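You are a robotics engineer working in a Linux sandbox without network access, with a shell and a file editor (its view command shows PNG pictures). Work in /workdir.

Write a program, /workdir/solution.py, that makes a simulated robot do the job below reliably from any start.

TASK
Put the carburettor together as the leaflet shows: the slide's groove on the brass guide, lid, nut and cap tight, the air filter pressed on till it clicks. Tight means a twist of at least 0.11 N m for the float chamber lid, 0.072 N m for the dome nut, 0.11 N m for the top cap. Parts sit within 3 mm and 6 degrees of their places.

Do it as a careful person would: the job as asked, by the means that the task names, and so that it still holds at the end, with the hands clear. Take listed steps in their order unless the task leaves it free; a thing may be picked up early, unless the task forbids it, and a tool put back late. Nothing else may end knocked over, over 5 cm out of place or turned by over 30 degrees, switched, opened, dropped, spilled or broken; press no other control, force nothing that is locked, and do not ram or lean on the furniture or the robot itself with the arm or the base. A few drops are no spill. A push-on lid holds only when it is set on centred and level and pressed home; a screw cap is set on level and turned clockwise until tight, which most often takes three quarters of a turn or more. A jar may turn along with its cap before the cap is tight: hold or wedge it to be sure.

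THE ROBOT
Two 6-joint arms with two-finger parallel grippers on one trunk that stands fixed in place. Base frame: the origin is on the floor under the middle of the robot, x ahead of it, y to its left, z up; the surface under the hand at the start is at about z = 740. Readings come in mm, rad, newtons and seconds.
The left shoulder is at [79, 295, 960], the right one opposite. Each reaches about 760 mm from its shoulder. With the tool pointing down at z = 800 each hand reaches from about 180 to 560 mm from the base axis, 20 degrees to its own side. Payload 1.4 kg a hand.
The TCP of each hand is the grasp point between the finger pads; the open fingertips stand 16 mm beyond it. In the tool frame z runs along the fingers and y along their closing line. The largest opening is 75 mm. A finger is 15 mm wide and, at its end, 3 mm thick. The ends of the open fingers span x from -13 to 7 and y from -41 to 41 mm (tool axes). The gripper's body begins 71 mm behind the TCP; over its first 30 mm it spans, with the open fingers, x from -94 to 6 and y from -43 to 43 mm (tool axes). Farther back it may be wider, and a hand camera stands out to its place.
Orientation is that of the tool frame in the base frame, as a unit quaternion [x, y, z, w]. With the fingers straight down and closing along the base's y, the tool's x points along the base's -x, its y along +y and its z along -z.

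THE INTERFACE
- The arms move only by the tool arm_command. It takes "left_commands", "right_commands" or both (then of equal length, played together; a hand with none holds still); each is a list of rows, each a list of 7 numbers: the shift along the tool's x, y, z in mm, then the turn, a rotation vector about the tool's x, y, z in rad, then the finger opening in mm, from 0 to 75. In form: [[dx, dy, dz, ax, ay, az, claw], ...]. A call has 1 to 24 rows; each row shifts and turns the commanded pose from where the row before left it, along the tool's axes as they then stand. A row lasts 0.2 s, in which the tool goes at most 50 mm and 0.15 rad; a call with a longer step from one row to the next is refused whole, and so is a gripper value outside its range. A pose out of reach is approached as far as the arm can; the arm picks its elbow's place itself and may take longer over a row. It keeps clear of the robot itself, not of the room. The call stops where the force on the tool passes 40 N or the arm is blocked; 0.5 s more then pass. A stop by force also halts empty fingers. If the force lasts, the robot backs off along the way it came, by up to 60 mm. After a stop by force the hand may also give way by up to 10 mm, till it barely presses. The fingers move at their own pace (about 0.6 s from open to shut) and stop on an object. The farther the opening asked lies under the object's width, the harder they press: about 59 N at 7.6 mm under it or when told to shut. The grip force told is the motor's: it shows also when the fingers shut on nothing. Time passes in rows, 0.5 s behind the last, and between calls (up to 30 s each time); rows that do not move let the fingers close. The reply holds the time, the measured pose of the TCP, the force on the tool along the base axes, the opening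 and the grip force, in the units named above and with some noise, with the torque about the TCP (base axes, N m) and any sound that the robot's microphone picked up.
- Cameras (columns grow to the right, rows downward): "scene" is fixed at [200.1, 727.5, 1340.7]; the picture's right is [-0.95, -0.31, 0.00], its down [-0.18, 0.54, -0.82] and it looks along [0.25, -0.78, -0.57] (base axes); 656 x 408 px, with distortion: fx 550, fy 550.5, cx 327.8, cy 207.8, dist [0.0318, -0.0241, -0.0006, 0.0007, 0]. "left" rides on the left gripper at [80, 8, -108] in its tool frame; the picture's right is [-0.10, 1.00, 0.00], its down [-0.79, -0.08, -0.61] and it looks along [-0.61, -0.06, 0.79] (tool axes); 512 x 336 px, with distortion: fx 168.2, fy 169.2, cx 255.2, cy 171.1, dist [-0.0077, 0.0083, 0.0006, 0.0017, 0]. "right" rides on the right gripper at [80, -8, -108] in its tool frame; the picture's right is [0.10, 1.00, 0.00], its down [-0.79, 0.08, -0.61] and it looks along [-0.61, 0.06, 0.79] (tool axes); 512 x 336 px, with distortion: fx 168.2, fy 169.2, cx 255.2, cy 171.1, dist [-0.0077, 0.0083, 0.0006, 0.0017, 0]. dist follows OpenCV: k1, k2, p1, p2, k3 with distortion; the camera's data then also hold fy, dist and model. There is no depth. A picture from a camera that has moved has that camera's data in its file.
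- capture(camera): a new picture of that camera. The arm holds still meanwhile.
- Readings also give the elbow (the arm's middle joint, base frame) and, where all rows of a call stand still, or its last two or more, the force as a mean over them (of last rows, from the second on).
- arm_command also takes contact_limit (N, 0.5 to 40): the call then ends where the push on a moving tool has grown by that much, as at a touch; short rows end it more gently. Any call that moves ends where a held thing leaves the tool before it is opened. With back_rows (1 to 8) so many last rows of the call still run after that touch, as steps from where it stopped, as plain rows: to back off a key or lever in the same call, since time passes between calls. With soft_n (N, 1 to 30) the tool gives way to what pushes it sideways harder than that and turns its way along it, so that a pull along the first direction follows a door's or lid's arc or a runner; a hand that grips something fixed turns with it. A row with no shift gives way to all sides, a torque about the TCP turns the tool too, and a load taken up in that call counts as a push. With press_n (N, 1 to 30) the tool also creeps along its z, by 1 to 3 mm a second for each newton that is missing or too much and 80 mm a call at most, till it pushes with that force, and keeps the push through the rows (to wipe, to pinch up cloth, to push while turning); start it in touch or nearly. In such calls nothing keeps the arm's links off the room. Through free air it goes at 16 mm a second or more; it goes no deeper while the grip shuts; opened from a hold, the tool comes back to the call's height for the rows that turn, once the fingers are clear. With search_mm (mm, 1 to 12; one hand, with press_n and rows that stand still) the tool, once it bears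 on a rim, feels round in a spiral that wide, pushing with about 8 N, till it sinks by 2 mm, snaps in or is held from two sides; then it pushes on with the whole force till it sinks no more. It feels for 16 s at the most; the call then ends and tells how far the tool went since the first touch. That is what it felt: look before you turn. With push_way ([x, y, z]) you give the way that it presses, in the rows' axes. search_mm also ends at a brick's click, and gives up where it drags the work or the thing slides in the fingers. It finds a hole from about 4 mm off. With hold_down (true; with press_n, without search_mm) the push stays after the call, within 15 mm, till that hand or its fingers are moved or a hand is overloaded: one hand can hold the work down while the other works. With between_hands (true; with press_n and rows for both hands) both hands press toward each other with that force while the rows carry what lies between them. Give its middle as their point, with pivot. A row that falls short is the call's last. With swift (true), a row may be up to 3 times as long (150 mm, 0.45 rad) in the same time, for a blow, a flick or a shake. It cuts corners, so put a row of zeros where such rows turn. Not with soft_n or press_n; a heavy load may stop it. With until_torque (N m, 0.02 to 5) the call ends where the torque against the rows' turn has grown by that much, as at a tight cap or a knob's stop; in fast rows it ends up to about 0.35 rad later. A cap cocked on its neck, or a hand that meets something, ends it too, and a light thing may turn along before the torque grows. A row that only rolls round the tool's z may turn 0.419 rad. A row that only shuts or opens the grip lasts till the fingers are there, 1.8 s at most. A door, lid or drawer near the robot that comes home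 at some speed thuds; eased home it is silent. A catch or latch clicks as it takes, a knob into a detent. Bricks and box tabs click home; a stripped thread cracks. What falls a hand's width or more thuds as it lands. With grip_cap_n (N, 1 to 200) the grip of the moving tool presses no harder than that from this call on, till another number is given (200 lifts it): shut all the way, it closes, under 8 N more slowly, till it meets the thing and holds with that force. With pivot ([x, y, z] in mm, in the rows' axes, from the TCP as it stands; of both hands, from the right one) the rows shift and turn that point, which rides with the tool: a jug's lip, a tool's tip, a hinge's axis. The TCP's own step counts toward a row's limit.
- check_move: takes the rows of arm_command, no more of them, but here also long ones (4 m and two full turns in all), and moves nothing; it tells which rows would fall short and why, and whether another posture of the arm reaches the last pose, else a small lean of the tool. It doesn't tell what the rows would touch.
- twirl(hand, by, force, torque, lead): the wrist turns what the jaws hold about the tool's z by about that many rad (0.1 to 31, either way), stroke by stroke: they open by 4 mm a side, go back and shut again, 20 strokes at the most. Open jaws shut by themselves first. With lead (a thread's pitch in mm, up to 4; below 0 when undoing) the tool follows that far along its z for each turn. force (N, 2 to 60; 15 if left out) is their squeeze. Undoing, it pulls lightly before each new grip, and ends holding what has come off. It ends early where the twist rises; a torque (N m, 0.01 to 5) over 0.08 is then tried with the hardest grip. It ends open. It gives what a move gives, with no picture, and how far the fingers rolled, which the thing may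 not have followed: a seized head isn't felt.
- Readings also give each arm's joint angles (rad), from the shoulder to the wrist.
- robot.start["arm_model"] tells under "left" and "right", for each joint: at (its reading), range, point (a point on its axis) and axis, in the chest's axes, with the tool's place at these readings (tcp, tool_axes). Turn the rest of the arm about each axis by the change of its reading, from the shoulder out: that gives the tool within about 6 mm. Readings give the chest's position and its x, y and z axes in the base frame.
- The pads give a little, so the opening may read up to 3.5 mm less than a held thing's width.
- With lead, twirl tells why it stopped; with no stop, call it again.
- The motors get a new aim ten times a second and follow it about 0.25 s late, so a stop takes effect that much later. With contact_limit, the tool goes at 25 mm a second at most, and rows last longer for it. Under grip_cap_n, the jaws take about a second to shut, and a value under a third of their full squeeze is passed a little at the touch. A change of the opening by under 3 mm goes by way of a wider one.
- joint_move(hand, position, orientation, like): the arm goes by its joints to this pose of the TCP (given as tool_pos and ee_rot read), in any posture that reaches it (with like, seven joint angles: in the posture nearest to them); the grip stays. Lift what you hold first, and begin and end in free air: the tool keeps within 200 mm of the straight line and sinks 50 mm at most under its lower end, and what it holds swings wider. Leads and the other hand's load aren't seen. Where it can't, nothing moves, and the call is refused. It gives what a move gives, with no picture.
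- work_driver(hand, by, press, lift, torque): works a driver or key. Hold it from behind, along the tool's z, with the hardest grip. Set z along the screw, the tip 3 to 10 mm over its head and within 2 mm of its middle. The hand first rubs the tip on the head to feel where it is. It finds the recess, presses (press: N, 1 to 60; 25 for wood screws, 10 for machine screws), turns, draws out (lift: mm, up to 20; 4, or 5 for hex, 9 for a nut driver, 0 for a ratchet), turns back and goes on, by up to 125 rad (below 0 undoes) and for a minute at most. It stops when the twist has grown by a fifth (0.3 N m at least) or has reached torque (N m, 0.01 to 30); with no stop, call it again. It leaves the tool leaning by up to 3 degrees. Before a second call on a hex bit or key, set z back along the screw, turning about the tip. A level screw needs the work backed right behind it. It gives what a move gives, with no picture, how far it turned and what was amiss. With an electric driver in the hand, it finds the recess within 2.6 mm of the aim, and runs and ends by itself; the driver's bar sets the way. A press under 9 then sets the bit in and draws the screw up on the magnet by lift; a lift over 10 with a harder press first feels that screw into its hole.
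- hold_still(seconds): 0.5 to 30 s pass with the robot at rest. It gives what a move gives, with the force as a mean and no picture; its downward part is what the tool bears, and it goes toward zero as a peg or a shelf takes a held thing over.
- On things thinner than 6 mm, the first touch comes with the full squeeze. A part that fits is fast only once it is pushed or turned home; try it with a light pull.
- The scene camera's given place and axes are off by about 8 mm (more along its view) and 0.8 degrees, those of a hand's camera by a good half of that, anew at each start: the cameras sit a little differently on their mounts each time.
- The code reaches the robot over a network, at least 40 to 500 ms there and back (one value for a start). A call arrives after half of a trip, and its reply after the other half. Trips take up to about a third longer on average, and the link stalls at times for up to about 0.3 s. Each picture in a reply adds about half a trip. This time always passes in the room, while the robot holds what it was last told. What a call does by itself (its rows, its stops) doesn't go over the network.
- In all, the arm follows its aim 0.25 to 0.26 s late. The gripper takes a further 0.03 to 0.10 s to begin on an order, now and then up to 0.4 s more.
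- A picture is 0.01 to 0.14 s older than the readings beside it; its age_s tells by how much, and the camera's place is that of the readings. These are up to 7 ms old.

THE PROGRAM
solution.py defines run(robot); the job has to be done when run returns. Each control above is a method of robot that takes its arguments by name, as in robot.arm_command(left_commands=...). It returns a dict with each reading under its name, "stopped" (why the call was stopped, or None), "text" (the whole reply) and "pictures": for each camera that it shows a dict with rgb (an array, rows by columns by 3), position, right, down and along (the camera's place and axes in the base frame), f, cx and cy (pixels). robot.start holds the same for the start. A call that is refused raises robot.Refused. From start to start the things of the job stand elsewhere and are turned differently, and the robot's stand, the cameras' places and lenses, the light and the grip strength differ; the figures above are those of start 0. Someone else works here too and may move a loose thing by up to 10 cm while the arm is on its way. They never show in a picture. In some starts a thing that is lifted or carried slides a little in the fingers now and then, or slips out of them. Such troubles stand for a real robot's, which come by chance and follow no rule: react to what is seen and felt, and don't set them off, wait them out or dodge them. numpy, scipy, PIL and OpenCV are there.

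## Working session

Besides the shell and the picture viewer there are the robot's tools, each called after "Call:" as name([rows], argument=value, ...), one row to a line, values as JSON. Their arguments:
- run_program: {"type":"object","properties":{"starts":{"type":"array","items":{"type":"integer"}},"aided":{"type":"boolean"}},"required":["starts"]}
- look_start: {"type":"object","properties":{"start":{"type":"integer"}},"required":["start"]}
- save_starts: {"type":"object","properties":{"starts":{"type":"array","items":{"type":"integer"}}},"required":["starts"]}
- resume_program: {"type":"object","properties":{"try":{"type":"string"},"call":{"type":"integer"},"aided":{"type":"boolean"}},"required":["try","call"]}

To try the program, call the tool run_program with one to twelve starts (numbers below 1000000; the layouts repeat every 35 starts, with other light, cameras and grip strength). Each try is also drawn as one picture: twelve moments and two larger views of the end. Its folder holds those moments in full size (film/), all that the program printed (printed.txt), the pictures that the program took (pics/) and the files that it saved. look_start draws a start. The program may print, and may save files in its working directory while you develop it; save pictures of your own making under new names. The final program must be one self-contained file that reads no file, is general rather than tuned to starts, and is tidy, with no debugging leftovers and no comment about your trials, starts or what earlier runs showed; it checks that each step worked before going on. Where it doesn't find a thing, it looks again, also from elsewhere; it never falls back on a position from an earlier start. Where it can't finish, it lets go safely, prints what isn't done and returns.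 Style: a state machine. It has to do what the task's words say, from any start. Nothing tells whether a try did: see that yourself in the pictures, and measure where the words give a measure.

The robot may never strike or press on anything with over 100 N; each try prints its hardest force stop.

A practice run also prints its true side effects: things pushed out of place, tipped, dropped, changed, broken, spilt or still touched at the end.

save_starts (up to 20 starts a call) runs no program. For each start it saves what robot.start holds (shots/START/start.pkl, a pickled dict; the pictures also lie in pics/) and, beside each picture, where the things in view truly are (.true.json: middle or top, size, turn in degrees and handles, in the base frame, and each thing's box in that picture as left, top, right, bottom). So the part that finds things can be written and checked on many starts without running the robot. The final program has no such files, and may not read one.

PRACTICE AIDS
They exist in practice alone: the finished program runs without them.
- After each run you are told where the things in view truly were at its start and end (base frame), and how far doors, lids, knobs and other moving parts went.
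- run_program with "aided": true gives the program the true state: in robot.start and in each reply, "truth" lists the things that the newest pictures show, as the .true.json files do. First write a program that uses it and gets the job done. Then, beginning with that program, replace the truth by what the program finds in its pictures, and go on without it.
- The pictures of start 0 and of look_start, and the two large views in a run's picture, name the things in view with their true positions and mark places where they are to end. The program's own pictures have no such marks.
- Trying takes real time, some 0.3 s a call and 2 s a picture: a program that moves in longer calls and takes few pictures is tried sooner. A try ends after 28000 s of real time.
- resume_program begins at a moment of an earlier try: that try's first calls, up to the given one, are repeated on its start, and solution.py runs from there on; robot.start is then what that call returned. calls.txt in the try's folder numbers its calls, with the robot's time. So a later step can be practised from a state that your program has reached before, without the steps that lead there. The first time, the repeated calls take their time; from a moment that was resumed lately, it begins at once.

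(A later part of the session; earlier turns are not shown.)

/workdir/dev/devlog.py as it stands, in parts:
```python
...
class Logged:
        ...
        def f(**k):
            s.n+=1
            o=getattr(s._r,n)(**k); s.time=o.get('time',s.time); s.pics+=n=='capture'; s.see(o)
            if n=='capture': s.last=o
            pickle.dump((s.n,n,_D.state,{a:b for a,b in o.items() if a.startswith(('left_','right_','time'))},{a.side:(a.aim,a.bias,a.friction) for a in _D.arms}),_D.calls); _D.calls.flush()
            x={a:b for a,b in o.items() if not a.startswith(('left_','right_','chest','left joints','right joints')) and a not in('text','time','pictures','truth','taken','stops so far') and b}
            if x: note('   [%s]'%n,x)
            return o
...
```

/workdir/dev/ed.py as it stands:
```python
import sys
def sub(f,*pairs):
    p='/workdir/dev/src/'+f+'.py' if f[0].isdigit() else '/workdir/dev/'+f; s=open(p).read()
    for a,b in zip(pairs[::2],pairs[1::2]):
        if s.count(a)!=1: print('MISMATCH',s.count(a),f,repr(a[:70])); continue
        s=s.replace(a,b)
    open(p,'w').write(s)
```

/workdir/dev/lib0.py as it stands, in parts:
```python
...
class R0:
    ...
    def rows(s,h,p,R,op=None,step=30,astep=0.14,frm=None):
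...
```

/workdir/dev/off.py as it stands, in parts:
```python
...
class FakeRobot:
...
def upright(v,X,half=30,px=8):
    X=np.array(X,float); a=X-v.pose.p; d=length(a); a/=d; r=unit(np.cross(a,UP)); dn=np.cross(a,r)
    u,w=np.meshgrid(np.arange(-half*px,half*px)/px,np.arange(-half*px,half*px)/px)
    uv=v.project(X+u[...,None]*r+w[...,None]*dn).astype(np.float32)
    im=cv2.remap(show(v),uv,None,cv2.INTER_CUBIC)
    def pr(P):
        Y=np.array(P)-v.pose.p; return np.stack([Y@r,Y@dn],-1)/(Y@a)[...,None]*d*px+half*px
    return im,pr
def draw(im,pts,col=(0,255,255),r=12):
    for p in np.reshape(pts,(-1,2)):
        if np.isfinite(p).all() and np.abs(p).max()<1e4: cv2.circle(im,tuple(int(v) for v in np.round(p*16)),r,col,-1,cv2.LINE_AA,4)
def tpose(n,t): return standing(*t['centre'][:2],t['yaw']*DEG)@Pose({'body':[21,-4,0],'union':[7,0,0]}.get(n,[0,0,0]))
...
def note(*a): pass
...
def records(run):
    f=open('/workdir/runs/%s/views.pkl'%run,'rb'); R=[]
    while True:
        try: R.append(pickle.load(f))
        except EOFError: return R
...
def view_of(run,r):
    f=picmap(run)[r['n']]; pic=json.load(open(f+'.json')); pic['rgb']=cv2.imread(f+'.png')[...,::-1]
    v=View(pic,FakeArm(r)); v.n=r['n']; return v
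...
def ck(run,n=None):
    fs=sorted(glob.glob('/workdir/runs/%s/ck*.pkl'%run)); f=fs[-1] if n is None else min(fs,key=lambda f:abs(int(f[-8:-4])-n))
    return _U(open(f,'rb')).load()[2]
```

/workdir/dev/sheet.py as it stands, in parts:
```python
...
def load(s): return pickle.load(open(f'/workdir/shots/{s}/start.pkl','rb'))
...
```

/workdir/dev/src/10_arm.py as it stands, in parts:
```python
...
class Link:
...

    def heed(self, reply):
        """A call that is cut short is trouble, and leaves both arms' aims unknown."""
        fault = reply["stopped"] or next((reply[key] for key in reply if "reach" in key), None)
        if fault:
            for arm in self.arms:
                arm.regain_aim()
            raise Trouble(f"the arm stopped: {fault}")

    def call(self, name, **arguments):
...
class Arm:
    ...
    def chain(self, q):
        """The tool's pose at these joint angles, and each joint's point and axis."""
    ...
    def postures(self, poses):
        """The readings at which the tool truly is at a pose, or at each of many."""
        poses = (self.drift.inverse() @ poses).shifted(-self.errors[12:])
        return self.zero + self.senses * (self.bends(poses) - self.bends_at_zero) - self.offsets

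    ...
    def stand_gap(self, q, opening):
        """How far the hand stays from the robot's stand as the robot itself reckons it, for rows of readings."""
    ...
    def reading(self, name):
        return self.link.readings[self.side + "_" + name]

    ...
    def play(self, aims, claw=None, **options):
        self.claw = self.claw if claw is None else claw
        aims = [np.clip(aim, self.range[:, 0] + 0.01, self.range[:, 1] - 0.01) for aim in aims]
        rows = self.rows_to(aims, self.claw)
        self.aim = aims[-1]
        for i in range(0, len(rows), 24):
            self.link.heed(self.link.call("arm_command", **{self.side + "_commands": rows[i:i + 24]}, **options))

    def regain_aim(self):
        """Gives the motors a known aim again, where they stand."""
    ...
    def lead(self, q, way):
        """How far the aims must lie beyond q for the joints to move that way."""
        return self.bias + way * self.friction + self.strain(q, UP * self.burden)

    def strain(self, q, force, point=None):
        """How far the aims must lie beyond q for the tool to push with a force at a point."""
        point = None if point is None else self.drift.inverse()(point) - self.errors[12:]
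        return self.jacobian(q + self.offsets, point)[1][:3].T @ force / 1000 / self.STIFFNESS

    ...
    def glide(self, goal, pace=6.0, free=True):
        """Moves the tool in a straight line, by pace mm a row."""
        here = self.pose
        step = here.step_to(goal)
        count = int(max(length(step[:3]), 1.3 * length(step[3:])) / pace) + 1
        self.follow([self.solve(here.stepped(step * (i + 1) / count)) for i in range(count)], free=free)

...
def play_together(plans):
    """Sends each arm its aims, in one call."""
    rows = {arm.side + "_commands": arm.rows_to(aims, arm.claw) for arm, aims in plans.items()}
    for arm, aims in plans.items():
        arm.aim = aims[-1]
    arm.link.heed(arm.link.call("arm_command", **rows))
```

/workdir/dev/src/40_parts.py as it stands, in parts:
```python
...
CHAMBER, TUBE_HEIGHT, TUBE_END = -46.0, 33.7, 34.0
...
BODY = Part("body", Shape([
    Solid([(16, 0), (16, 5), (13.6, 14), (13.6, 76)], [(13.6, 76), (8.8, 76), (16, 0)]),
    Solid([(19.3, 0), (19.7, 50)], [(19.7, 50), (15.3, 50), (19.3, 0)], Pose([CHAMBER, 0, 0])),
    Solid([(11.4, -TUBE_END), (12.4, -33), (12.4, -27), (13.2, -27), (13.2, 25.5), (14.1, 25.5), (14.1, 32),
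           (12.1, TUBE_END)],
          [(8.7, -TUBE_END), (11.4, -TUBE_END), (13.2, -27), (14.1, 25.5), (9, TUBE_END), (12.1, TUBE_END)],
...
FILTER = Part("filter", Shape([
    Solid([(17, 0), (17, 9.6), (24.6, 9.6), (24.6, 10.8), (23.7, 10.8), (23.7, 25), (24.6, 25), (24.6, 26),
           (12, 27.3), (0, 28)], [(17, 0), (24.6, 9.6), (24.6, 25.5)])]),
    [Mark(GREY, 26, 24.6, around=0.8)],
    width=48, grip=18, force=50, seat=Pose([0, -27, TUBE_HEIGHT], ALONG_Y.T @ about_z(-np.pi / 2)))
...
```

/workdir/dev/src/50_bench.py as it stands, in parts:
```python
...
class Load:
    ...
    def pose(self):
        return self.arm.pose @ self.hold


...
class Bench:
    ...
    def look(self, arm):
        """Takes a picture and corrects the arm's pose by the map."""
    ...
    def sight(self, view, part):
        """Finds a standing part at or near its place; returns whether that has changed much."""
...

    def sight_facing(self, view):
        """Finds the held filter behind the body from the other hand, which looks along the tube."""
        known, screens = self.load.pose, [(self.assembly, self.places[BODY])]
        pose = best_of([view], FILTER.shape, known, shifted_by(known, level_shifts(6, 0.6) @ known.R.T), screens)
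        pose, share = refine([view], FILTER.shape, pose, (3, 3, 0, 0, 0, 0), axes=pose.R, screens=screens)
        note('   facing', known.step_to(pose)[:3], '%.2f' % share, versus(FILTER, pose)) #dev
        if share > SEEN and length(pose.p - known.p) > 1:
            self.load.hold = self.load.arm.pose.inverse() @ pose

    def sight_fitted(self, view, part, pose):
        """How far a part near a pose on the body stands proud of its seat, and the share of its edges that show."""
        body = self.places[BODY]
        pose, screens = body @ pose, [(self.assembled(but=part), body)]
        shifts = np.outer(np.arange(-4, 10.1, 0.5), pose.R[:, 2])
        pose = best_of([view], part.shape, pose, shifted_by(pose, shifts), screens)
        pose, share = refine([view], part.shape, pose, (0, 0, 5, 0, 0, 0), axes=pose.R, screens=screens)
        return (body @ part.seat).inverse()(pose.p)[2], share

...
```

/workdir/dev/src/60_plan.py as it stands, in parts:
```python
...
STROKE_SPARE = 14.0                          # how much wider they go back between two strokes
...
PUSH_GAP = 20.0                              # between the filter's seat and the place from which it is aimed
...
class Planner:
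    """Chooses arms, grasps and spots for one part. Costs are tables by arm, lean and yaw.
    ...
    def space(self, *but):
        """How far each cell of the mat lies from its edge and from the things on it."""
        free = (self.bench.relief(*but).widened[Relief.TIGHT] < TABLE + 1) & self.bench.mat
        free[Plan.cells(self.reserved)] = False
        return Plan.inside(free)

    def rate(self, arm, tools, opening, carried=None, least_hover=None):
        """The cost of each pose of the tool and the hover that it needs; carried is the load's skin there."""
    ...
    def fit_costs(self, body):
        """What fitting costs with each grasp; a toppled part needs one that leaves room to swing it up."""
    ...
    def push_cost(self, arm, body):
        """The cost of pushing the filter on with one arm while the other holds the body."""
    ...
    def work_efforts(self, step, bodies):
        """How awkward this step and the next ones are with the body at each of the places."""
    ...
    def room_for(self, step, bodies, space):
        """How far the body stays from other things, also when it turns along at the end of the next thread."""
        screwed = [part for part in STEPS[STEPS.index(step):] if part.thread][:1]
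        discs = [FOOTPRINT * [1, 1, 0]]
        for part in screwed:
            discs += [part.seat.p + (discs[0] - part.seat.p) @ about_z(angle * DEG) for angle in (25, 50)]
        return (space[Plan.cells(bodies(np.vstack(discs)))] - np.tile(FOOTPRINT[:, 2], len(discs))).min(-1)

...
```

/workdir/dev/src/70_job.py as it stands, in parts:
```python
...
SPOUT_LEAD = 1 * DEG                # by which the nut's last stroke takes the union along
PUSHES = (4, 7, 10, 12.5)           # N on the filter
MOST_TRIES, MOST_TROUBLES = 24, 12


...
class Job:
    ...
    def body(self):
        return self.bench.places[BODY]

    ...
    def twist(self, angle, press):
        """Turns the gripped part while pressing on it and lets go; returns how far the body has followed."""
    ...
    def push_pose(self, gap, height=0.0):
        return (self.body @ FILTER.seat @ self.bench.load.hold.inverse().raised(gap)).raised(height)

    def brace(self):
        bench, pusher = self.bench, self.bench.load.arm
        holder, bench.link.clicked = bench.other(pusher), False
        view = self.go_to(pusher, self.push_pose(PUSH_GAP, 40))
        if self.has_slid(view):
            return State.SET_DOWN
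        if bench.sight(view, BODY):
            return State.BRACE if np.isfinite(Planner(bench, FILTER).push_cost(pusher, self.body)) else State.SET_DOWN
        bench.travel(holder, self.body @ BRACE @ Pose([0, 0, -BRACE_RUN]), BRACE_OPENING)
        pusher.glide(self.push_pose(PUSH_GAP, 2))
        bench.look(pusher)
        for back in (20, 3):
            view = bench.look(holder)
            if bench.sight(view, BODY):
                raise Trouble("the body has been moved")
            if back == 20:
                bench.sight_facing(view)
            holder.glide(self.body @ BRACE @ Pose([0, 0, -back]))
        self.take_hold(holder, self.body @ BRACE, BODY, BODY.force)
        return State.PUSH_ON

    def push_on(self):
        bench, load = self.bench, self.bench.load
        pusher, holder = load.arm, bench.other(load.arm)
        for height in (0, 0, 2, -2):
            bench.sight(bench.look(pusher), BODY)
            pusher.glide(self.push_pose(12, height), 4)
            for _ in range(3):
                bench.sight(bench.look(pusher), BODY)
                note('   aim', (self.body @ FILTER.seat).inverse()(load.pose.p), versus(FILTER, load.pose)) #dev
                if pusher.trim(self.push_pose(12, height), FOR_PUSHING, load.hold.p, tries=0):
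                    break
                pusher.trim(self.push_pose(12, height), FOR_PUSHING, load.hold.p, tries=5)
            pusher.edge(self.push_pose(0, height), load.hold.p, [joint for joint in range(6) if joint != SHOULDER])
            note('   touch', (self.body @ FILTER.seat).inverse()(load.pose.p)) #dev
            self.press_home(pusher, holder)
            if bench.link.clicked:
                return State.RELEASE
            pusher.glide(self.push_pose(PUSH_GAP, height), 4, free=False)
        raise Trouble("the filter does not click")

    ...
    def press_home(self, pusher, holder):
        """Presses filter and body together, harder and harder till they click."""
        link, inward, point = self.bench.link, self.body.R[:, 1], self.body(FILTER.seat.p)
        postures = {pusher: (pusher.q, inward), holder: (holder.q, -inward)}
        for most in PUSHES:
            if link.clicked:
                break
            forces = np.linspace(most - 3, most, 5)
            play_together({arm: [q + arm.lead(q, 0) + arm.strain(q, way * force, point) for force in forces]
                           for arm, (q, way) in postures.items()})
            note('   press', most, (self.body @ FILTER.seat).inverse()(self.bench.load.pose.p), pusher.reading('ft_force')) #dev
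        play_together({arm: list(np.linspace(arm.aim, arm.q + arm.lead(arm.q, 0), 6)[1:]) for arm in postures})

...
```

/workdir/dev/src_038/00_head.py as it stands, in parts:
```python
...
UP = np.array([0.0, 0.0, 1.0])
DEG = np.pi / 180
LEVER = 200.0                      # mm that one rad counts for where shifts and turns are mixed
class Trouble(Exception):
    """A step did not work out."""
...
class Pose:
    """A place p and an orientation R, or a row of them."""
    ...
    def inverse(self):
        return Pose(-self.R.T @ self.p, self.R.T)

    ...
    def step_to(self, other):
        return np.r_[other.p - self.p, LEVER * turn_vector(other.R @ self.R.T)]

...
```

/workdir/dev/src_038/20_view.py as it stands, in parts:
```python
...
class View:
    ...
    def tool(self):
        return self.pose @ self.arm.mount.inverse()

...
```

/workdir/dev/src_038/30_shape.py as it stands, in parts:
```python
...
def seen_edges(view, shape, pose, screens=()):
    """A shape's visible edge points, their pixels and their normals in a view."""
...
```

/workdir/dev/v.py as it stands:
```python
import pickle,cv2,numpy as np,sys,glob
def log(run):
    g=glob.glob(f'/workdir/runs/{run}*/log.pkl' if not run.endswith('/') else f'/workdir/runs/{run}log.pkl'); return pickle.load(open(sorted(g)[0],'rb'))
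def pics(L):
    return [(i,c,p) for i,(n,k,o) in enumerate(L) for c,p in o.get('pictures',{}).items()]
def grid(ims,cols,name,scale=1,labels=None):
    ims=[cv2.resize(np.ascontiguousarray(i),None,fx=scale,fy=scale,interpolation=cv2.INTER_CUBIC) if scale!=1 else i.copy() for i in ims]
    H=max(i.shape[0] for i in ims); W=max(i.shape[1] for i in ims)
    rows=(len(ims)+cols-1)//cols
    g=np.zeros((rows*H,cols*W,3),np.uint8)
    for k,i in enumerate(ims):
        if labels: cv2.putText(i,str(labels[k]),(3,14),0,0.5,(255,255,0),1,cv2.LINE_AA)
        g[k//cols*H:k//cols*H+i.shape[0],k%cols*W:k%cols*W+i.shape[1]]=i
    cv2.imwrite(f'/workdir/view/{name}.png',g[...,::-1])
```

View /workdir/view/a.png

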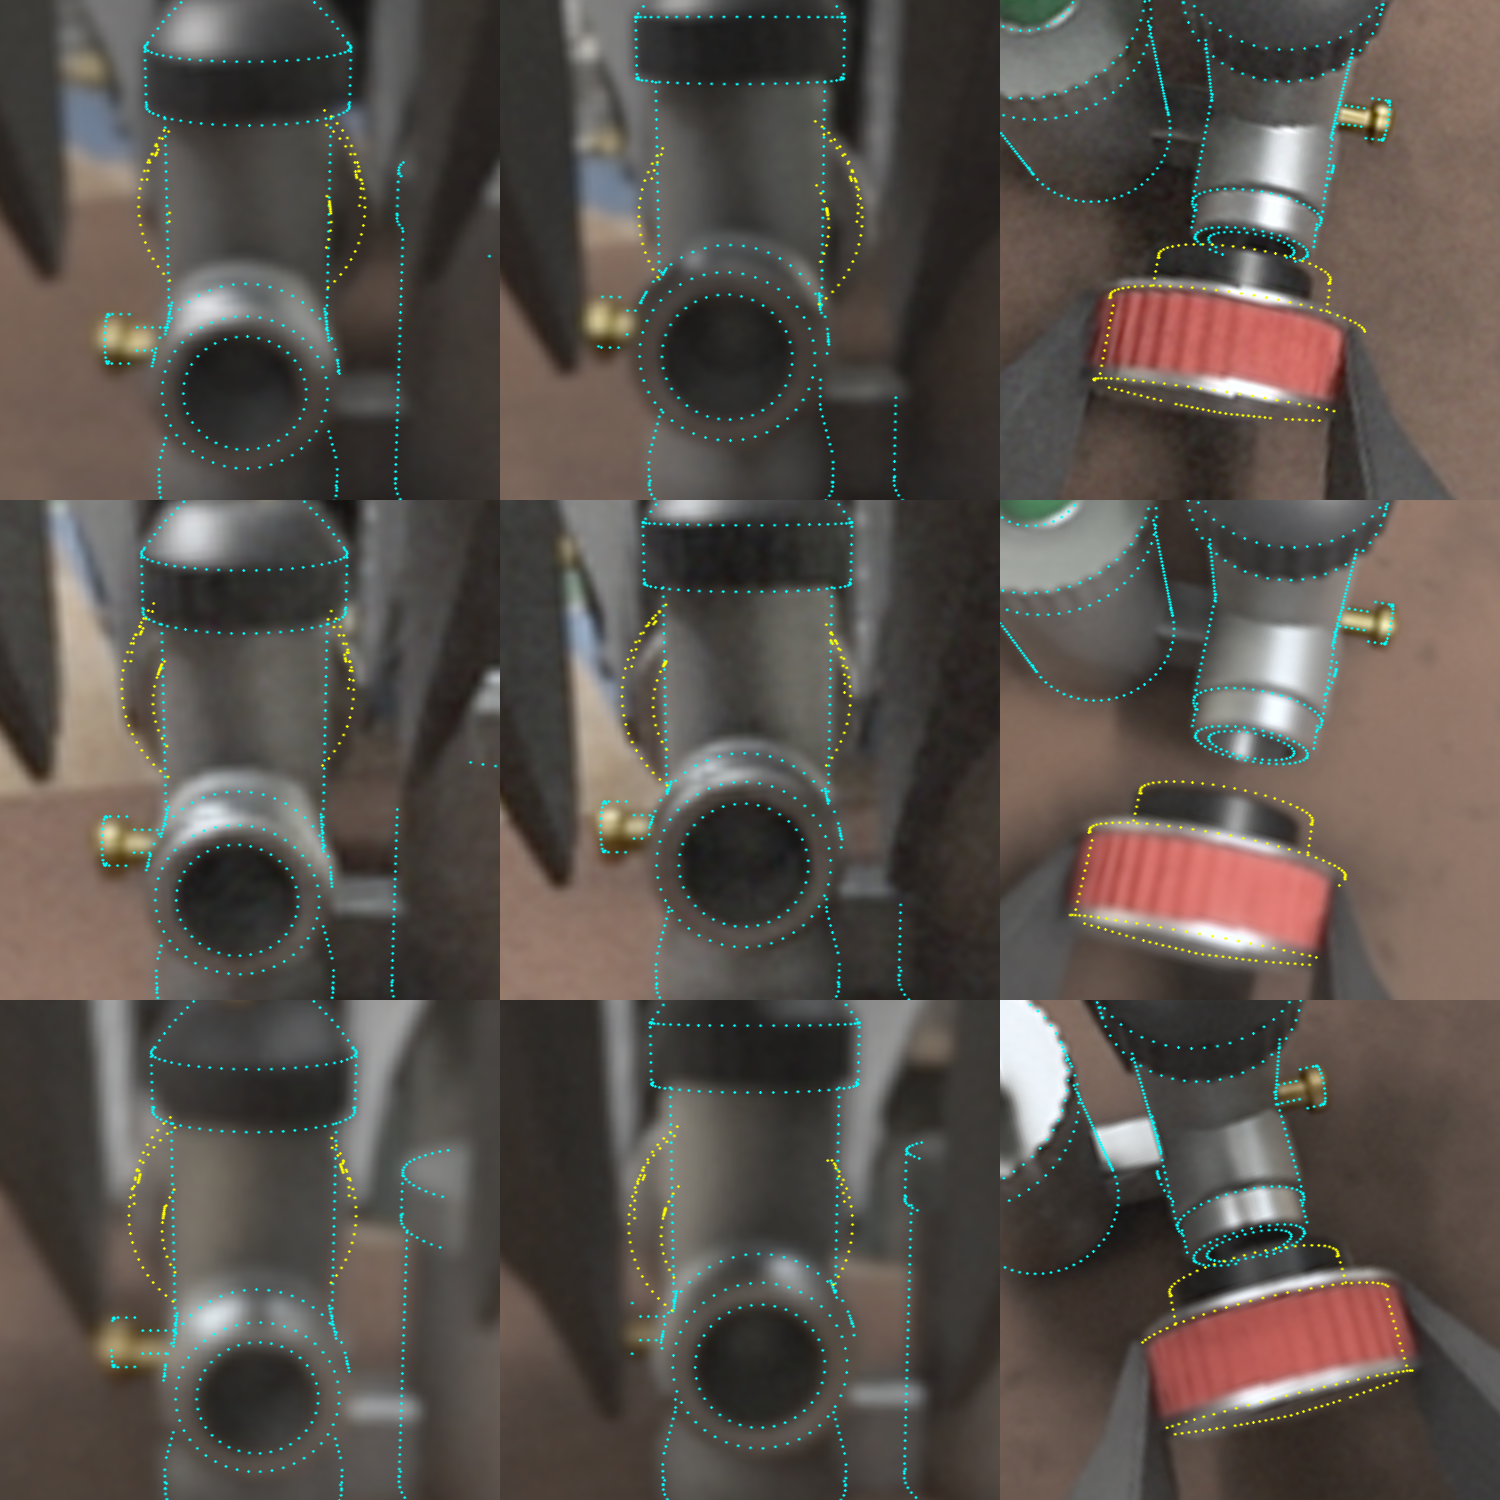

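```bash
cd /workdir/dev; cat src/30_shape.py | sed -n 60,215p
```

```text
        probes = points[:, None] + unit(eye - points)[:, None] * self.STEPS[:, None]
        return np.any([solid.holds(probes).any(1) for solid in self.solids], 0)

    def edges(self, eye):
        points, tangents = (np.vstack(values) for values in zip(*[solid.edges(eye) for solid in self.solids]))
        seen = ~self.hides(points, eye)
        return points[seen], tangents[seen]


def seen_edges(view, shape, pose, screens=()):
    """A shape's visible edge points, their pixels and their normals in a view."""
    points, tangents = shape.edges(pose.inverse()(view.pose.p))
    world = pose(points)
    pixels = view.project(world)
    along = unit(view.project(world + 0.2 * tangents @ pose.R.T) - pixels)
    seen = view.shows(world)
    for screen, place in screens:
        if length((place.p - pose.p)[:2]) < screen.radius + shape.radius + 80:
            seen &= ~screen.hides(place.inverse()(world), place.inverse()(view.pose.p))
    return points[seen], pixels[seen], np.c_[-along[seen, 1], along[seen, 0]]


def edge_strength(view, pixels, normals):
    """How sharply the colour changes across the normals, and along them."""
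    slopes = view.sample(view.slopes[0], pixels), view.sample(view.slopes[1], pixels)
    x, y = normals[..., :1], normals[..., 1:]
    return (np.linalg.norm(slopes[0] * x + slopes[1] * y, axis=-1),
            np.linalg.norm(slopes[1] * x - slopes[0] * y, axis=-1))


def edge_score(view, pixels, normals):
    across, along = edge_strength(view, pixels, normals)
    return np.tanh(across / 0.1) - np.tanh(along / 0.1)


def edge_totals(views, shape, pose, others, screens=()):
    """How well the shape lies on the views' edges at each of other poses near the given one."""
    totals = np.zeros(len(others.p))
    for view in views:
        points, _, normals = seen_edges(view, shape, pose, screens)
        if len(points) > 10:
            totals += edge_score(view, view.project(others(points)), normals).sum(1)
    return totals


def best_of(views, shape, pose, others, screens=()):
    totals = edge_totals(views, shape, pose, others, screens)
    return others[totals.argmax()] if totals.any() else pose


def joined(rows):
    return Pose(np.concatenate([row.p for row in rows]), np.concatenate([row.R for row in rows]))


def shifted_by(pose, shifts):
    return Pose(pose.p + shifts, np.tile(pose.R, (len(shifts), 1, 1)))


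def turned_by(pose, angles, centre=None):
    """The pose turned by each angle about an upright axis through its own place, or through centre."""
    centre, R = pose.p if centre is None else centre, about_z(angles)
    return Pose(centre + R @ (pose.p - centre), R @ pose.R)


def level_shifts(reach, cell):
    ticks = np.arange(-reach, reach + cell / 2, cell)
    return np.array([[x, y, 0] for x in ticks for y in ticks if x * x + y * y <= 1.1 * reach * reach])


def edge_misses(view, pixels, normals, reach):
    """How far along its normal each point's nearest clear edge lies, and how much it counts."""
    ticks = np.arange(-reach - 0.5, reach + 0.51, 0.25)
    across, along = edge_strength(view, pixels[:, None] + normals[:, None] * ticks[:, None], normals[:, None])
    middle = across[:, 1:-1]
    peak = (middle >= across[:, :-2]) & (middle > across[:, 2:]) & (middle > 1.3 * along[:, 1:-1])
    worth = peak * np.tanh(middle / 0.12) * np.exp(-0.5 * (ticks[1:-1] / reach) ** 2)
    row, at = np.arange(len(pixels)), worth.argmax(1) + 1
    before, top, after = across[row, at - 1], across[row, at], across[row, at + 1]
    fine = np.clip((after - before) / (2 * (2 * top - before - after) + 1e-9), -0.5, 0.5)
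    return ticks[at] + 0.25 * fine, (worth.max(1) > 0) * np.tanh(top / 0.1)


LEVEL = (20, 20, 0, 0, 0, 0)              # a round thing that stands on a known height
LEVEL_TURNED = (20, 20, 0, 0, 0, 200)     # one whose turn shows as well


def refine(views, shape, pose, spread, expected=None, axes=np.eye(3), screens=(), reaches=(2.5, 1.5, 1.5, 1, 1)):
    """Moves a shape onto the edges in the views.

    spread tells how far it may stray from expected along and about axes (turns times LEVER).
    Returns the pose and the share of its edge points that lie on edges."""
    expected = expected or pose
    freedom = np.kron(np.eye(2), axes) * np.array(spread, float)
    share = 0.0
    for reach in reaches:
        rows, misses, worths = [], [], []
        for view in views:
            points, pixels, normals = seen_edges(view, shape, pose, screens)
            if len(points) > 5:
                miss, worth = edge_misses(view, pixels, normals, reach)
                world = pose(points)
                slope = np.stack([((view.project(world + 0.1 * way) - pixels) * normals).sum(1) / 0.1
                                  for way in np.eye(3)], 1)
                rows.append(np.c_[slope, np.cross(world - pose.p, slope) / LEVER] @ freedom)
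                misses.append(miss)
                worths.append(worth)
        if not rows:
            return pose, 0.0
        A, miss, worth = np.vstack(rows), np.concatenate(misses), np.concatenate(worths)
        strayed, step = np.linalg.pinv(freedom) @ expected.step_to(pose), np.zeros(6)
        for _ in range(3):
            left = miss - A @ step
            weight = (worth / (1 + (left / (0.35 * reach)) ** 2) / 0.6 ** 2)[:, None]
            step = np.linalg.solve(A.T @ (weight * A) + np.eye(6), (weight * A).T @ miss - strayed)
        pose = pose.stepped(freedom @ step)
        share = float((worth * (np.abs(left) < 0.6)).sum() / max(len(left), 40))
    return pose, share


# The edges of a finger that its camera sees against the bench, and how far a camera may be off its mount.
FINGER_EDGES = [((7, 2.5, 14), (7, 4.5, 3), 7), ((7.3, 2.6, -1), (6.7, 20.6, -44), 24),
                ((-12, -0.2, 5.8), (-50, 2.5, -35.7), 20)]
MOUNT_SPREAD = np.array([4, 4, 5, 1, 1, 1])


def finger_edges(view, mount):
    """Points on the fingers' edges in the tool frame, their pixels and their normals."""
    lines = [(np.linspace(*edge) + [0, view.opening / 2, 0]) * [1, side, 1]
             for edge in FINGER_EDGES for side in (-1, 1)]
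    along = np.vstack([unit(np.gradient(view.project(line, mount), axis=0)) for line in lines])
    points = np.vstack(lines)
    return points, view.project(points, mount), np.c_[-along[:, 1], along[:, 0]]


def fit_mount(views, given):
    """Where the camera truly sits on its hand, from the fingers in its pictures."""
    shifts = np.mgrid[-10:11, -9:10, -14:15].reshape(3, -1).T.astype(float)
    score = -0.02 * (shifts ** 2).sum(1)
    for view in views[:4]:
        points, _, normals = finger_edges(view, given)
        score += edge_score(view, view.project(points - shifts[:, None], given), normals).sum(1)
    mount = given.shifted(shifts[score.argmax()])
    for reach in (2, 2, 1.5, 1, 1):
        rows, misses = [np.diag(1 / MOUNT_SPREAD)], [-given.step_to(mount) / MOUNT_SPREAD]
        for view in views:
            points, pixels, normals = finger_edges(view, mount)
            miss, worth = edge_misses(view, pixels, normals, reach)
            weight = np.sqrt(worth / (1 + (miss / (0.3 * reach)) ** 2) / len(views)) / 0.5
            slope = [((view.project(points, mount.stepped(0.01 * way)) - pixels) * normals).sum(1) / 0.01
                     for way in np.eye(6)]
            rows.append((slope * weight).T)
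            misses.append(miss * weight)
        mount = mount.stepped(np.linalg.lstsq(np.vstack(rows), np.concatenate(misses), rcond=None)[0])
    return mount
```

```bash
cd /workdir/dev; cat > t49.py <<'EOF'
from off import *
import sys
D=[]
for run in sorted(sum((glob.glob('/workdir/runs/%s_start*'%p) for p in ('035','036','037','038')),[])):
    run=run.split('/')[-1]; R=[r for r in records(run) if r['step']=='filter' and r['load'] and r['load'][0]=='filter' and r['state'] in('BRACE','PUSH_ON','FETCH')]
    hold=None; last=None
    for r in R:
        if r['state']=='FETCH': hold=r['load'][2]
        if r['side']!=r['load'][1] or 'filter' not in r['truth'] or 'body' not in r['truth'] or hold is None: continue
        if r['state']=='PUSH_ON' and last=='PUSH_ON2' or r['state']=='FETCH': continue
        if r['state']=='PUSH_ON':
            last='PUSH_ON2' if last=='PUSH_ON' else 'PUSH_ON'
            if last=='PUSH_ON2': D.append((run,r,hold))
        else: last=None
pickle.dump(D,open('filt.pkl','wb')); print(len(D))
ims=[]
for run,r,hold in D[::3][:9]:
    v=view_of(run,r); f=v.tool@Pose(*hold); im,pr=upright(v,f([0,0,12]),36,7); draw(im,pr(f(seen_edges(v,FILTER.shape,f)[0])),(255,255,0)); ims.append(im)
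while len(ims)<9: ims.append(ims[0]*0)
cv2.imwrite('/workdir/view/a.png',np.vstack([np.hstack(ims[i:i+3]) for i in (0,3,6)])[...,::-1])
EOF
python t49.py
```

```text
26
```

View /workdir/view/a.png

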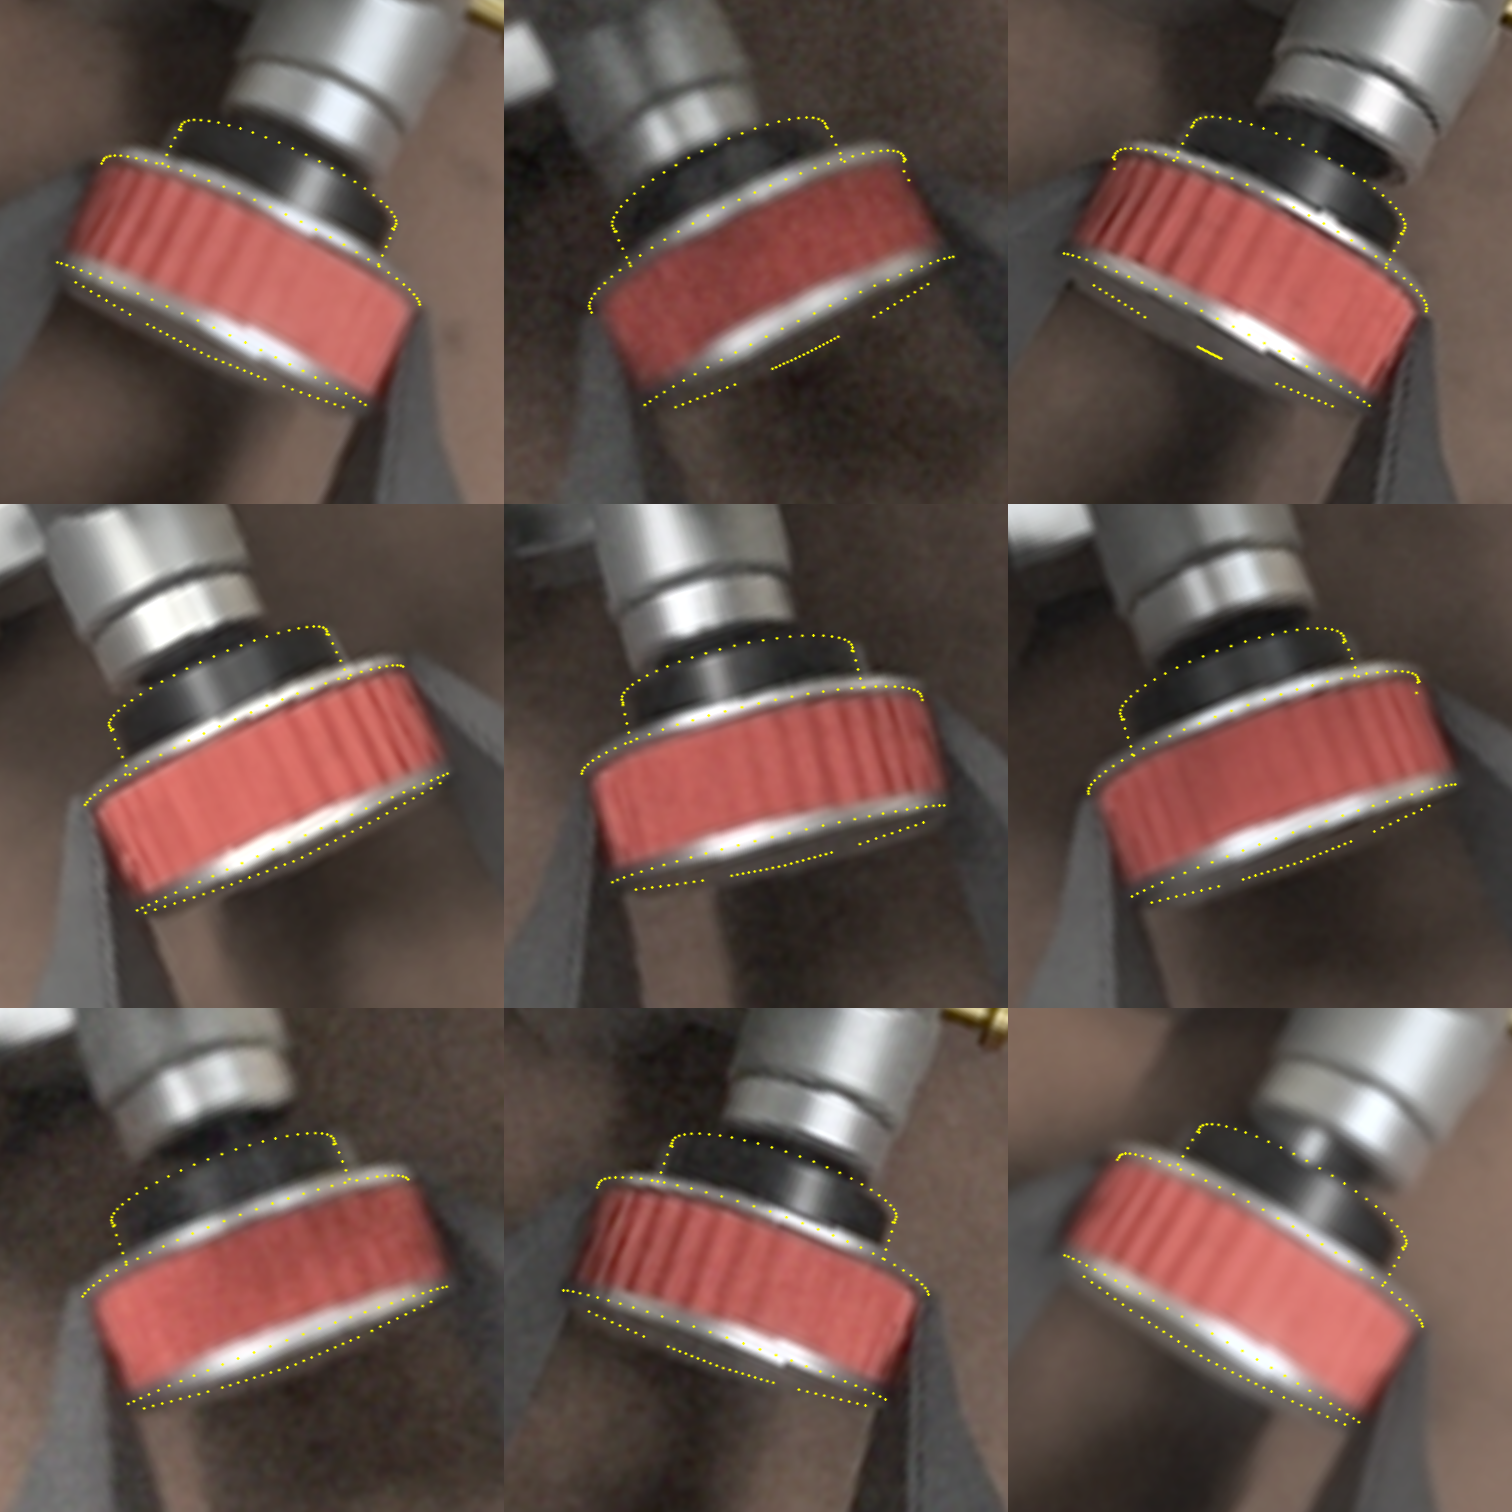

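```bash
cd /workdir/dev; cat > t50.py <<'EOF'
from off import *
D=pickle.load(open('filt.pkl','rb')); E=[]
for run,r,hold in D:
    R=records(run); i=[x['n'] for x in R].index(r['n'])
    tool=Pose(*r['pose'])@Pose(*r['mount']).inverse(); est=tool@Pose(*hold); body=Pose(*R[i+1]['places']['body'])
    tb=tpose('body',r['truth']['body']); e=body.inverse()(est([0,0,14])); t=tb.inverse()(np.array(r['truth']['filter']['centre']))
    used=body.inverse()((tool@Pose(*r['load'][2]))([0,0,14]))
    E.append([*(e-t),*(used-e)[[0,2]]]); print(run[:3],run[9:],r['side'][0],np.round(E[-1],1),end=' | ' if len(E)%2 else '\n')
E=np.array(E); print(np.median(E,0),E.std(0))
EOF
python t50.py
```

```text
036 0 l [ 1.1  0.1 -2.5  0.6  2.1] | 036 2 r [-0.2 -0.2 -1.3 -0.7  2.2]
036 27 r [ 0.8 -1.  -1.9 -0.1  3.4] | 036 3 r [ 0.8 -0.6  3.2 -2.4 -2.2]
036 3 r [ 0.4 -0.5  1.4 -0.2 -4.2] | 036 5 l [ 2.5 -0.1 -2.   1.4  0.3]
037 7 l [ 1.2  0.5 -1.6  1.7  4.6] | 037 8 l [2.4 0.7 0.2 1.  1.1]
037 8 l [ 1.6 -0.7 -1.1 -0.5 -0. ] | 038 10 r [ 0.5 -0.6 -1.3 -0.2  2.1]
038 18 r [ 0.2 -0.8 -1.5  1.1  1.7] | 038 18 r [-1.1 -0.3 -2.1  1.2  1.9]
038 22 r [-0.4  0.4 -1.7 -0.5  1.7] | 038 24 l [ 0.5 -1.6 -1.8  0.7  1.2]
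038 25 r [-0.4 -0.6 -0.7 -0.5 -2.9] | 038 25 r [ 0.9 -0.5 -0.2 -0.3  1.3]
038 26 l [ 1.  -0.3 -2.   1.5  0.3] | 038 26 l [ 0.7 -0.3 -2.9  0.8  1.9]
038 28 r [ 0.3  0.3 -1.1 -1.5  0.7] | 038 29 l [ 1.9  0.   0.6  2.6 -0.1]
038 29 l [ 2.2  1.  -6.   1.9  7.3] | 038 29 l [ 2.  -0.5  1.   0.9 -4.6]
038 30 l [ 1.4 -0.1 -0.3  0.8 -1.2] | 038 32 r [ 0.7 -0.4 -2.6 -1.8  3.8]
038 34 l [ 2.1 -0.8 -2.5  1.2  5.1] | 038 8 l [ 2.1  1.2 -1.5 -0.4 -0.1]
[ 0.84 -0.28 -1.53  0.61  1.23] [0.92 0.61 1.68 1.18 2.64]
```

```bash
cd /workdir/dev; cat > e3.py <<'EOF'
from ed import sub
s=open('src/50_bench.py').read()
a=s.index('    def sight_facing'); b=s.index('    def sight_fitted')
open('src/50_bench.py','w').write(s[:a]+s[b:])
sub('70_job','''        pusher.glide(self.push_pose(PUSH_GAP, 2))
        bench.look(pusher)
        for back in (20, 3):
            view = bench.look(holder)
            if bench.sight(view, BODY):
                raise Trouble("the body has been moved")
            if back == 20:
                bench.sight_facing(view)
''','''        pusher.glide(self.push_pose(PUSH_GAP, 2))
        for back in (20, 3):
            if bench.sight(bench.look(holder), BODY):
                raise Trouble("the body has been moved")
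''','''        for height in (0, 0, 2, -2):
''','''        for height in PUSH_HEIGHTS:
''','''PUSHES = (4, 7, 10, 12.5)           # N on the filter
''','''PUSHES = (4, 7, 10, 12.5)           # N on the filter
PUSH_HEIGHTS = (-1.3, 2, -4.5, 5)   # the aim at each try: the camera looks down and is least sure of the height
''','''        for most in PUSHES:
            if link.clicked:
                break
            forces = np.linspace(most - 3, most, 5)
            play_together({arm: [q + arm.lead(q, 0) + arm.strain(q, way * force, point) for force in forces]
                           for arm, (q, way) in postures.items()})
            note('   press', most, (self.body @ FILTER.seat).inverse()(self.bench.load.pose.p), pusher.reading('ft_force')) #dev
''','''        for most in PUSHES:
            forces = np.linspace(most - 3, most, 5)
            stopped = play_together({arm: [q + arm.lead(q, 0) + arm.strain(q, way * force, point) for force in forces]
                                     for arm, (q, way) in postures.items()})
            note('   press', most, (self.body @ FILTER.seat).inverse()(self.bench.load.pose.p), pusher.reading('ft_force'), stopped) #dev
            if stopped or link.clicked:
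                break
''')
sub('10_arm','''    def heed(self, reply):
        """A call that is cut short is trouble, and leaves both arms' aims unknown."""
        fault = reply["stopped"] or next((reply[key] for key in reply if "reach" in key), None)
        if fault:
            for arm in self.arms:
                arm.regain_aim()
            raise Trouble(f"the arm stopped: {fault}")
''','''    def move(self, **arguments):
        """Sends rows; returns why they were cut short, if they were. That leaves both arms' aims unknown."""
        reply = self.call("arm_command", **arguments)
        fault = reply["stopped"] or next((reply[key] for key in reply if "reach" in key), None)
        for arm in self.arms if fault else []:
            arm.regain_aim()
        return fault
''','''            self.link.heed(self.link.call("arm_command", **{self.side + "_commands": rows[i:i + 24]}, **options))
''','''            fault = self.link.move(**{self.side + "_commands": rows[i:i + 24]}, **options)
            if fault:
                raise Trouble(f"the arm stopped: {fault}")
''','''    """Sends each arm its aims, in one call."""''','''    """Sends each arm its aims, in one call; returns why that was cut short, if it was."""''',
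'''    arm.link.heed(arm.link.call("arm_command", **rows))
''','''    return arm.link.move(**rows)
''')
EOF
python e3.py; for s in 24 28; do grep -n "robot's body" -B7 -A3 ../runs/038_start$s/log.txt | cut -c1-330 | grep -v sight; done
```

```text
120- 179   433    grip miss [ 0.2  0.2 -0.5] opening 40.3
121- 179   433 SCREW lid
123- 183   439    stroke -43 along 0 turned 567 proud 2.0 share 0.61 op 40.3 tip 54.0 lag 32 0.15 TRUE(lid 260,-100 z47 y52 t0)
124- 183   439 REGRIP lid
125- 186   447    grip miss [0.3 0.5 0.5] opening 40.3
126- 186   447 SCREW lid
127: 187   448    [arm_command] {'right hand out of reach, approached as far as the arm can': "row 3 (row 3: the arm would meet the robot's body; short by 4.0 mm and 0.017 rad)"}
128: 189   450 TROUBLE SCREW the arm stopped: row 3 (row 3: the arm would meet the robot's body; short by 4.0 mm and 0.017 rad)
129- 189   450 RECOVER lid
130- 194   458 CHOOSE lid
131- 194   458    errand body right lean 0 (array([290., -30.]), -165)
460- 684  1464    grip miss [0.8 0.2 1. ] opening 32.4
461- 684  1464 SCREW cap
463- 688  1472    stroke -119 along -0 turned 834 proud 1.5 share 0.65 op 32.4 tip 70.0 lag 21 0.17 TRUE(cap 289,78 z71 y-174 t0)
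464- 688  1472 REGRIP cap
465- 692  1483    grip miss [ 0.5 -0.6  0.5] opening 32.0
466- 692  1483 SCREW cap
467: 693  1485    [arm_command] {'right hand out of reach, approached as far as the arm can': "row 3 (row 3: the arm would meet the robot's body; short by 5.0 mm and 0.017 rad)"}
468: 695  1487 TROUBLE SCREW the arm stopped: row 3 (row 3: the arm would meet the robot's body; short by 5.0 mm and 0.017 rad)
469- 695  1487 RECOVER cap
470- 700  1494 CHOOSE cap
471- 700  1494 REACH cap
```

```bash
cd /workdir/dev; cat > t51.py <<'EOF'
from off import *
for run,n in (('038_start24',187),('038_start28',693)):
    job=ck(run,n); arm=job.bench.arms[1]; f=open('/workdir/runs/%s/calls.pkl'%run,'rb'); C={}
    while True:
        try: c=pickle.load(f); C[c[0]]=c
        except EOFError: break
    q=np.array(C[n-1][3]['right_joint angles'])[arm.JOINTS]; part=job.step
    tool=arm.chain(q)[0]; print(run,'tool',tool.p,'yaw',tool.yaw/DEG,'gap',arm.stand_gap(q[None],55),'body',job.body.p,job.body.yaw/DEG)
    inward=np.clip(CHAMBER/2-part.seat.p[0],-15,15); bearing=job.body(part.seat.p+[inward,0,0])
    for F in (12,17,26):
        a=q+arm.lead(q,0)+arm.strain(q,-UP*F,bearing); print('  ',F,tool.step_to(arm.chain(a)[0])/[1,1,1,LEVER*DEG,LEVER*DEG,LEVER*DEG],arm.stand_gap(a[None],55),(a-q)*1000)
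EOF
python t51.py
```

```text
038_start24 tool [ 262.5  -115.18  804.87] yaw -53.89940579923321 gap [29.89] body [ 293.94 -140.94  740.  ] -53.29643519053629
   12 [-16.55  -3.16 -17.6    0.06   4.96  -0.47] [15.56] [ -2.29  48.49  19.64 -13.93 -67.89  -1.33]
   17 [-24.19  -4.79 -24.03   0.16   6.99  -0.71] [9.6] [ -2.29  65.19  30.81 -20.68 -96.57  -1.22]
   26 [-38.21  -7.98 -34.8    0.33  10.62  -1.23] [0.08] [  -2.29   95.26   50.92  -32.82 -148.19   -1.03]
038_start28 tool [268.39 101.22 834.42] yaw -45.106971429895346 gap [47.14] body [282.51  80.34 740.  ] -14.376740624572692
   12 [ -9.09 -13.06 -29.7   -3.26   3.16   0.41] [21.32] [ -3.28  48.94  33.5   -8.44 -29.75  -8.35]
   17 [-14.01 -19.2  -43.81  -4.76   4.59   0.42] [10.13] [ -3.28  74.47  47.72 -14.51 -42.66  -8.18]
   26 [-23.35 -31.39 -68.3   -7.44   7.17   0.36] [2.42] [ -3.28 120.43  73.33 -25.43 -65.89  -7.89]
```

```bash
cd /workdir/dev; cat > e4.py <<'EOF'
from ed import sub
sub('70_job','''TIGHT_PRESS = 240                   # N for each N m: the mat then holds the body against more than that twist
''','','TIGHT_PRESS * part.twist if last','part.press if last')
sub('40_parts','''    def at_height(self, height):''','''    @property
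    def press(self):
        """With so many N on it, the mat holds the body against more than the twist."""
        return 240 * self.twist

    def at_height(self, height):''')
sub('60_plan','''        costs = self.rate(arm, body @ self.part.seat @ holds, self.width + STROKE_SPARE)[0]
''','''        tools = body @ self.part.seat @ holds
        costs = self.rate(arm, tools, self.width + STROKE_SPARE)[0]
        for yaw in np.flatnonzero(np.isfinite(costs)):      # pressing takes the aim far down, toward the stand
            q = arm.postures(tools[yaw])
            if arm.stand_gap((q + arm.strain(q, -UP * self.part.press))[None], self.width)[0] < 15:
                costs[yaw] = np.inf
''','''    def workable(self):
        """Whether the part can be fitted with the body where it stands."""
        body = self.bench.places[BODY]
        if self.part is FILTER:
            return self.fit_costs(body).min() < 4
        roomy = not self.part.thread or self.room_for(self.part, body, self.space(BODY, self.part)) > 0
        return roomy and self.fit_costs(body)[:, 0].min() < 3.5
''','''    def work_cost(self, body):
        costs = self.fit_costs(body)
        return costs.min() - 0.5 if self.part is FILTER else costs[:, 0].min()

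    def workable(self):
        """Whether the part can be fitted with the body where it stands."""
        body = self.bench.places[BODY]
        roomy = not self.part.thread or self.room_for(self.part, body, self.space(BODY, self.part)) > 0
        return roomy and self.work_cost(body) < 3.5
''','''        efforts = self.work_efforts(step, bodies)
''','''        efforts, worker = self.work_efforts(step, bodies), Planner(self.bench, step, without=BODY)
''','''            if step is FILTER and efforts[index] < 20 and min(self.push_cost(arm, body) for arm in self.bench.arms) > 3.5:
''','''            if efforts[index] < 20 and worker.work_cost(body) > 3:
''')
EOF
python e4.py; cat t19.py
```

```text
# dry-run of the planner over the layouts
from off import *
import off
B=bench_for(0); G={s:pickle.load(open('ground%d.pkl'%s,'rb')) for s in SURV}
def layout(s):
    T=truth(s); B.fitted={}; B.assembly=BODY.shape
    if s in G:
        B.mat,B.ground=G[s]; PL=true_places(s); B.places={p:PL[p.name] for p in BY_LOOKS}
        for p in (SLIDE,): B.places[p]=Pose(B.places[p].p,about_z(T[p.name]['yaw']*DEG))
        return
    B.places={p:tpose(p.name,T[p.name]) for p in BY_LOOKS}; c=np.array([P.p for P in B.places.values()]); m=(c.max(0)+c.min(0))/2
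    X,Y=np.mgrid[:Plan.SHAPE[0],:Plan.SHAPE[1]]*2+Plan.CORNER[:,None,None]; B.mat=(abs(X-m[0])<170)&(abs(Y-m[1])<210)
    B.ground=np.float32(TABLE+np.clip(1.9*(X-(T['leaflet']['centre'][0]-96 if 'leaflet' in T and T['leaflet']['name'][0]=='c' else m[0]+230)),0,270))
def tag(st): return '%s%d'%(st.arm.side[0].upper(),round(np.arcsin(st.pose.R[2,0])/-DEG))
rng=np.random.default_rng(0)
for s in eval(sys.argv[1]):
    layout(s); out=''; t=time.time(); n=0
    try:
        for part in STEPS:
            for k in range(6):
                e=Planner(B,part).next_errand(); n+=1
                P=B.places.pop(e.part); P=P if e.part.keyed else Pose(P.p,about_z(heading(e.grasp.pose.R[:,1])-np.pi/2)); L=Load(e.part,e.grasp.arm,e.grasp.pose.inverse()@P)
                if e.part is FILTER and e.spot is None: out+=' fil:'+tag(e.grasp); break
                st=Planner(B,e.part).delivery(L,e.spot); assert st,'no delivery '+e.part.name
                if e.spot is None:
                    out+=' %s:%s'%(part.name[:3],tag(st))
                    if part.thread:
                        pl=Planner(B,part); c,sp=pl.spans(L.arm,B.places[BODY],pl.grasps[0]); out+='/%d'%round(sp[c.argmin()]/DEG)
                        B.places[BODY]=B.places[BODY].turned_about(B.places[BODY](part.seat.p),-UP*rng.uniform(10,45)*DEG)
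                    break
                B.places[e.part]=Q=st.pose@L.hold; out+=' (%s %s'%(e.part.name[:3],tag(st))+(' %d,%d/%d)'%(*Q.p[:2],Q.yaw/DEG) if e.part is BODY else ')')
            else: raise Trouble('loop')
            B.put_on(part,part.seat)
    except (Trouble,AssertionError) as e: out+=' FAIL '+str(e)
    print(s,n,out,'%.0fs'%(time.time()-t),flush=True)
```

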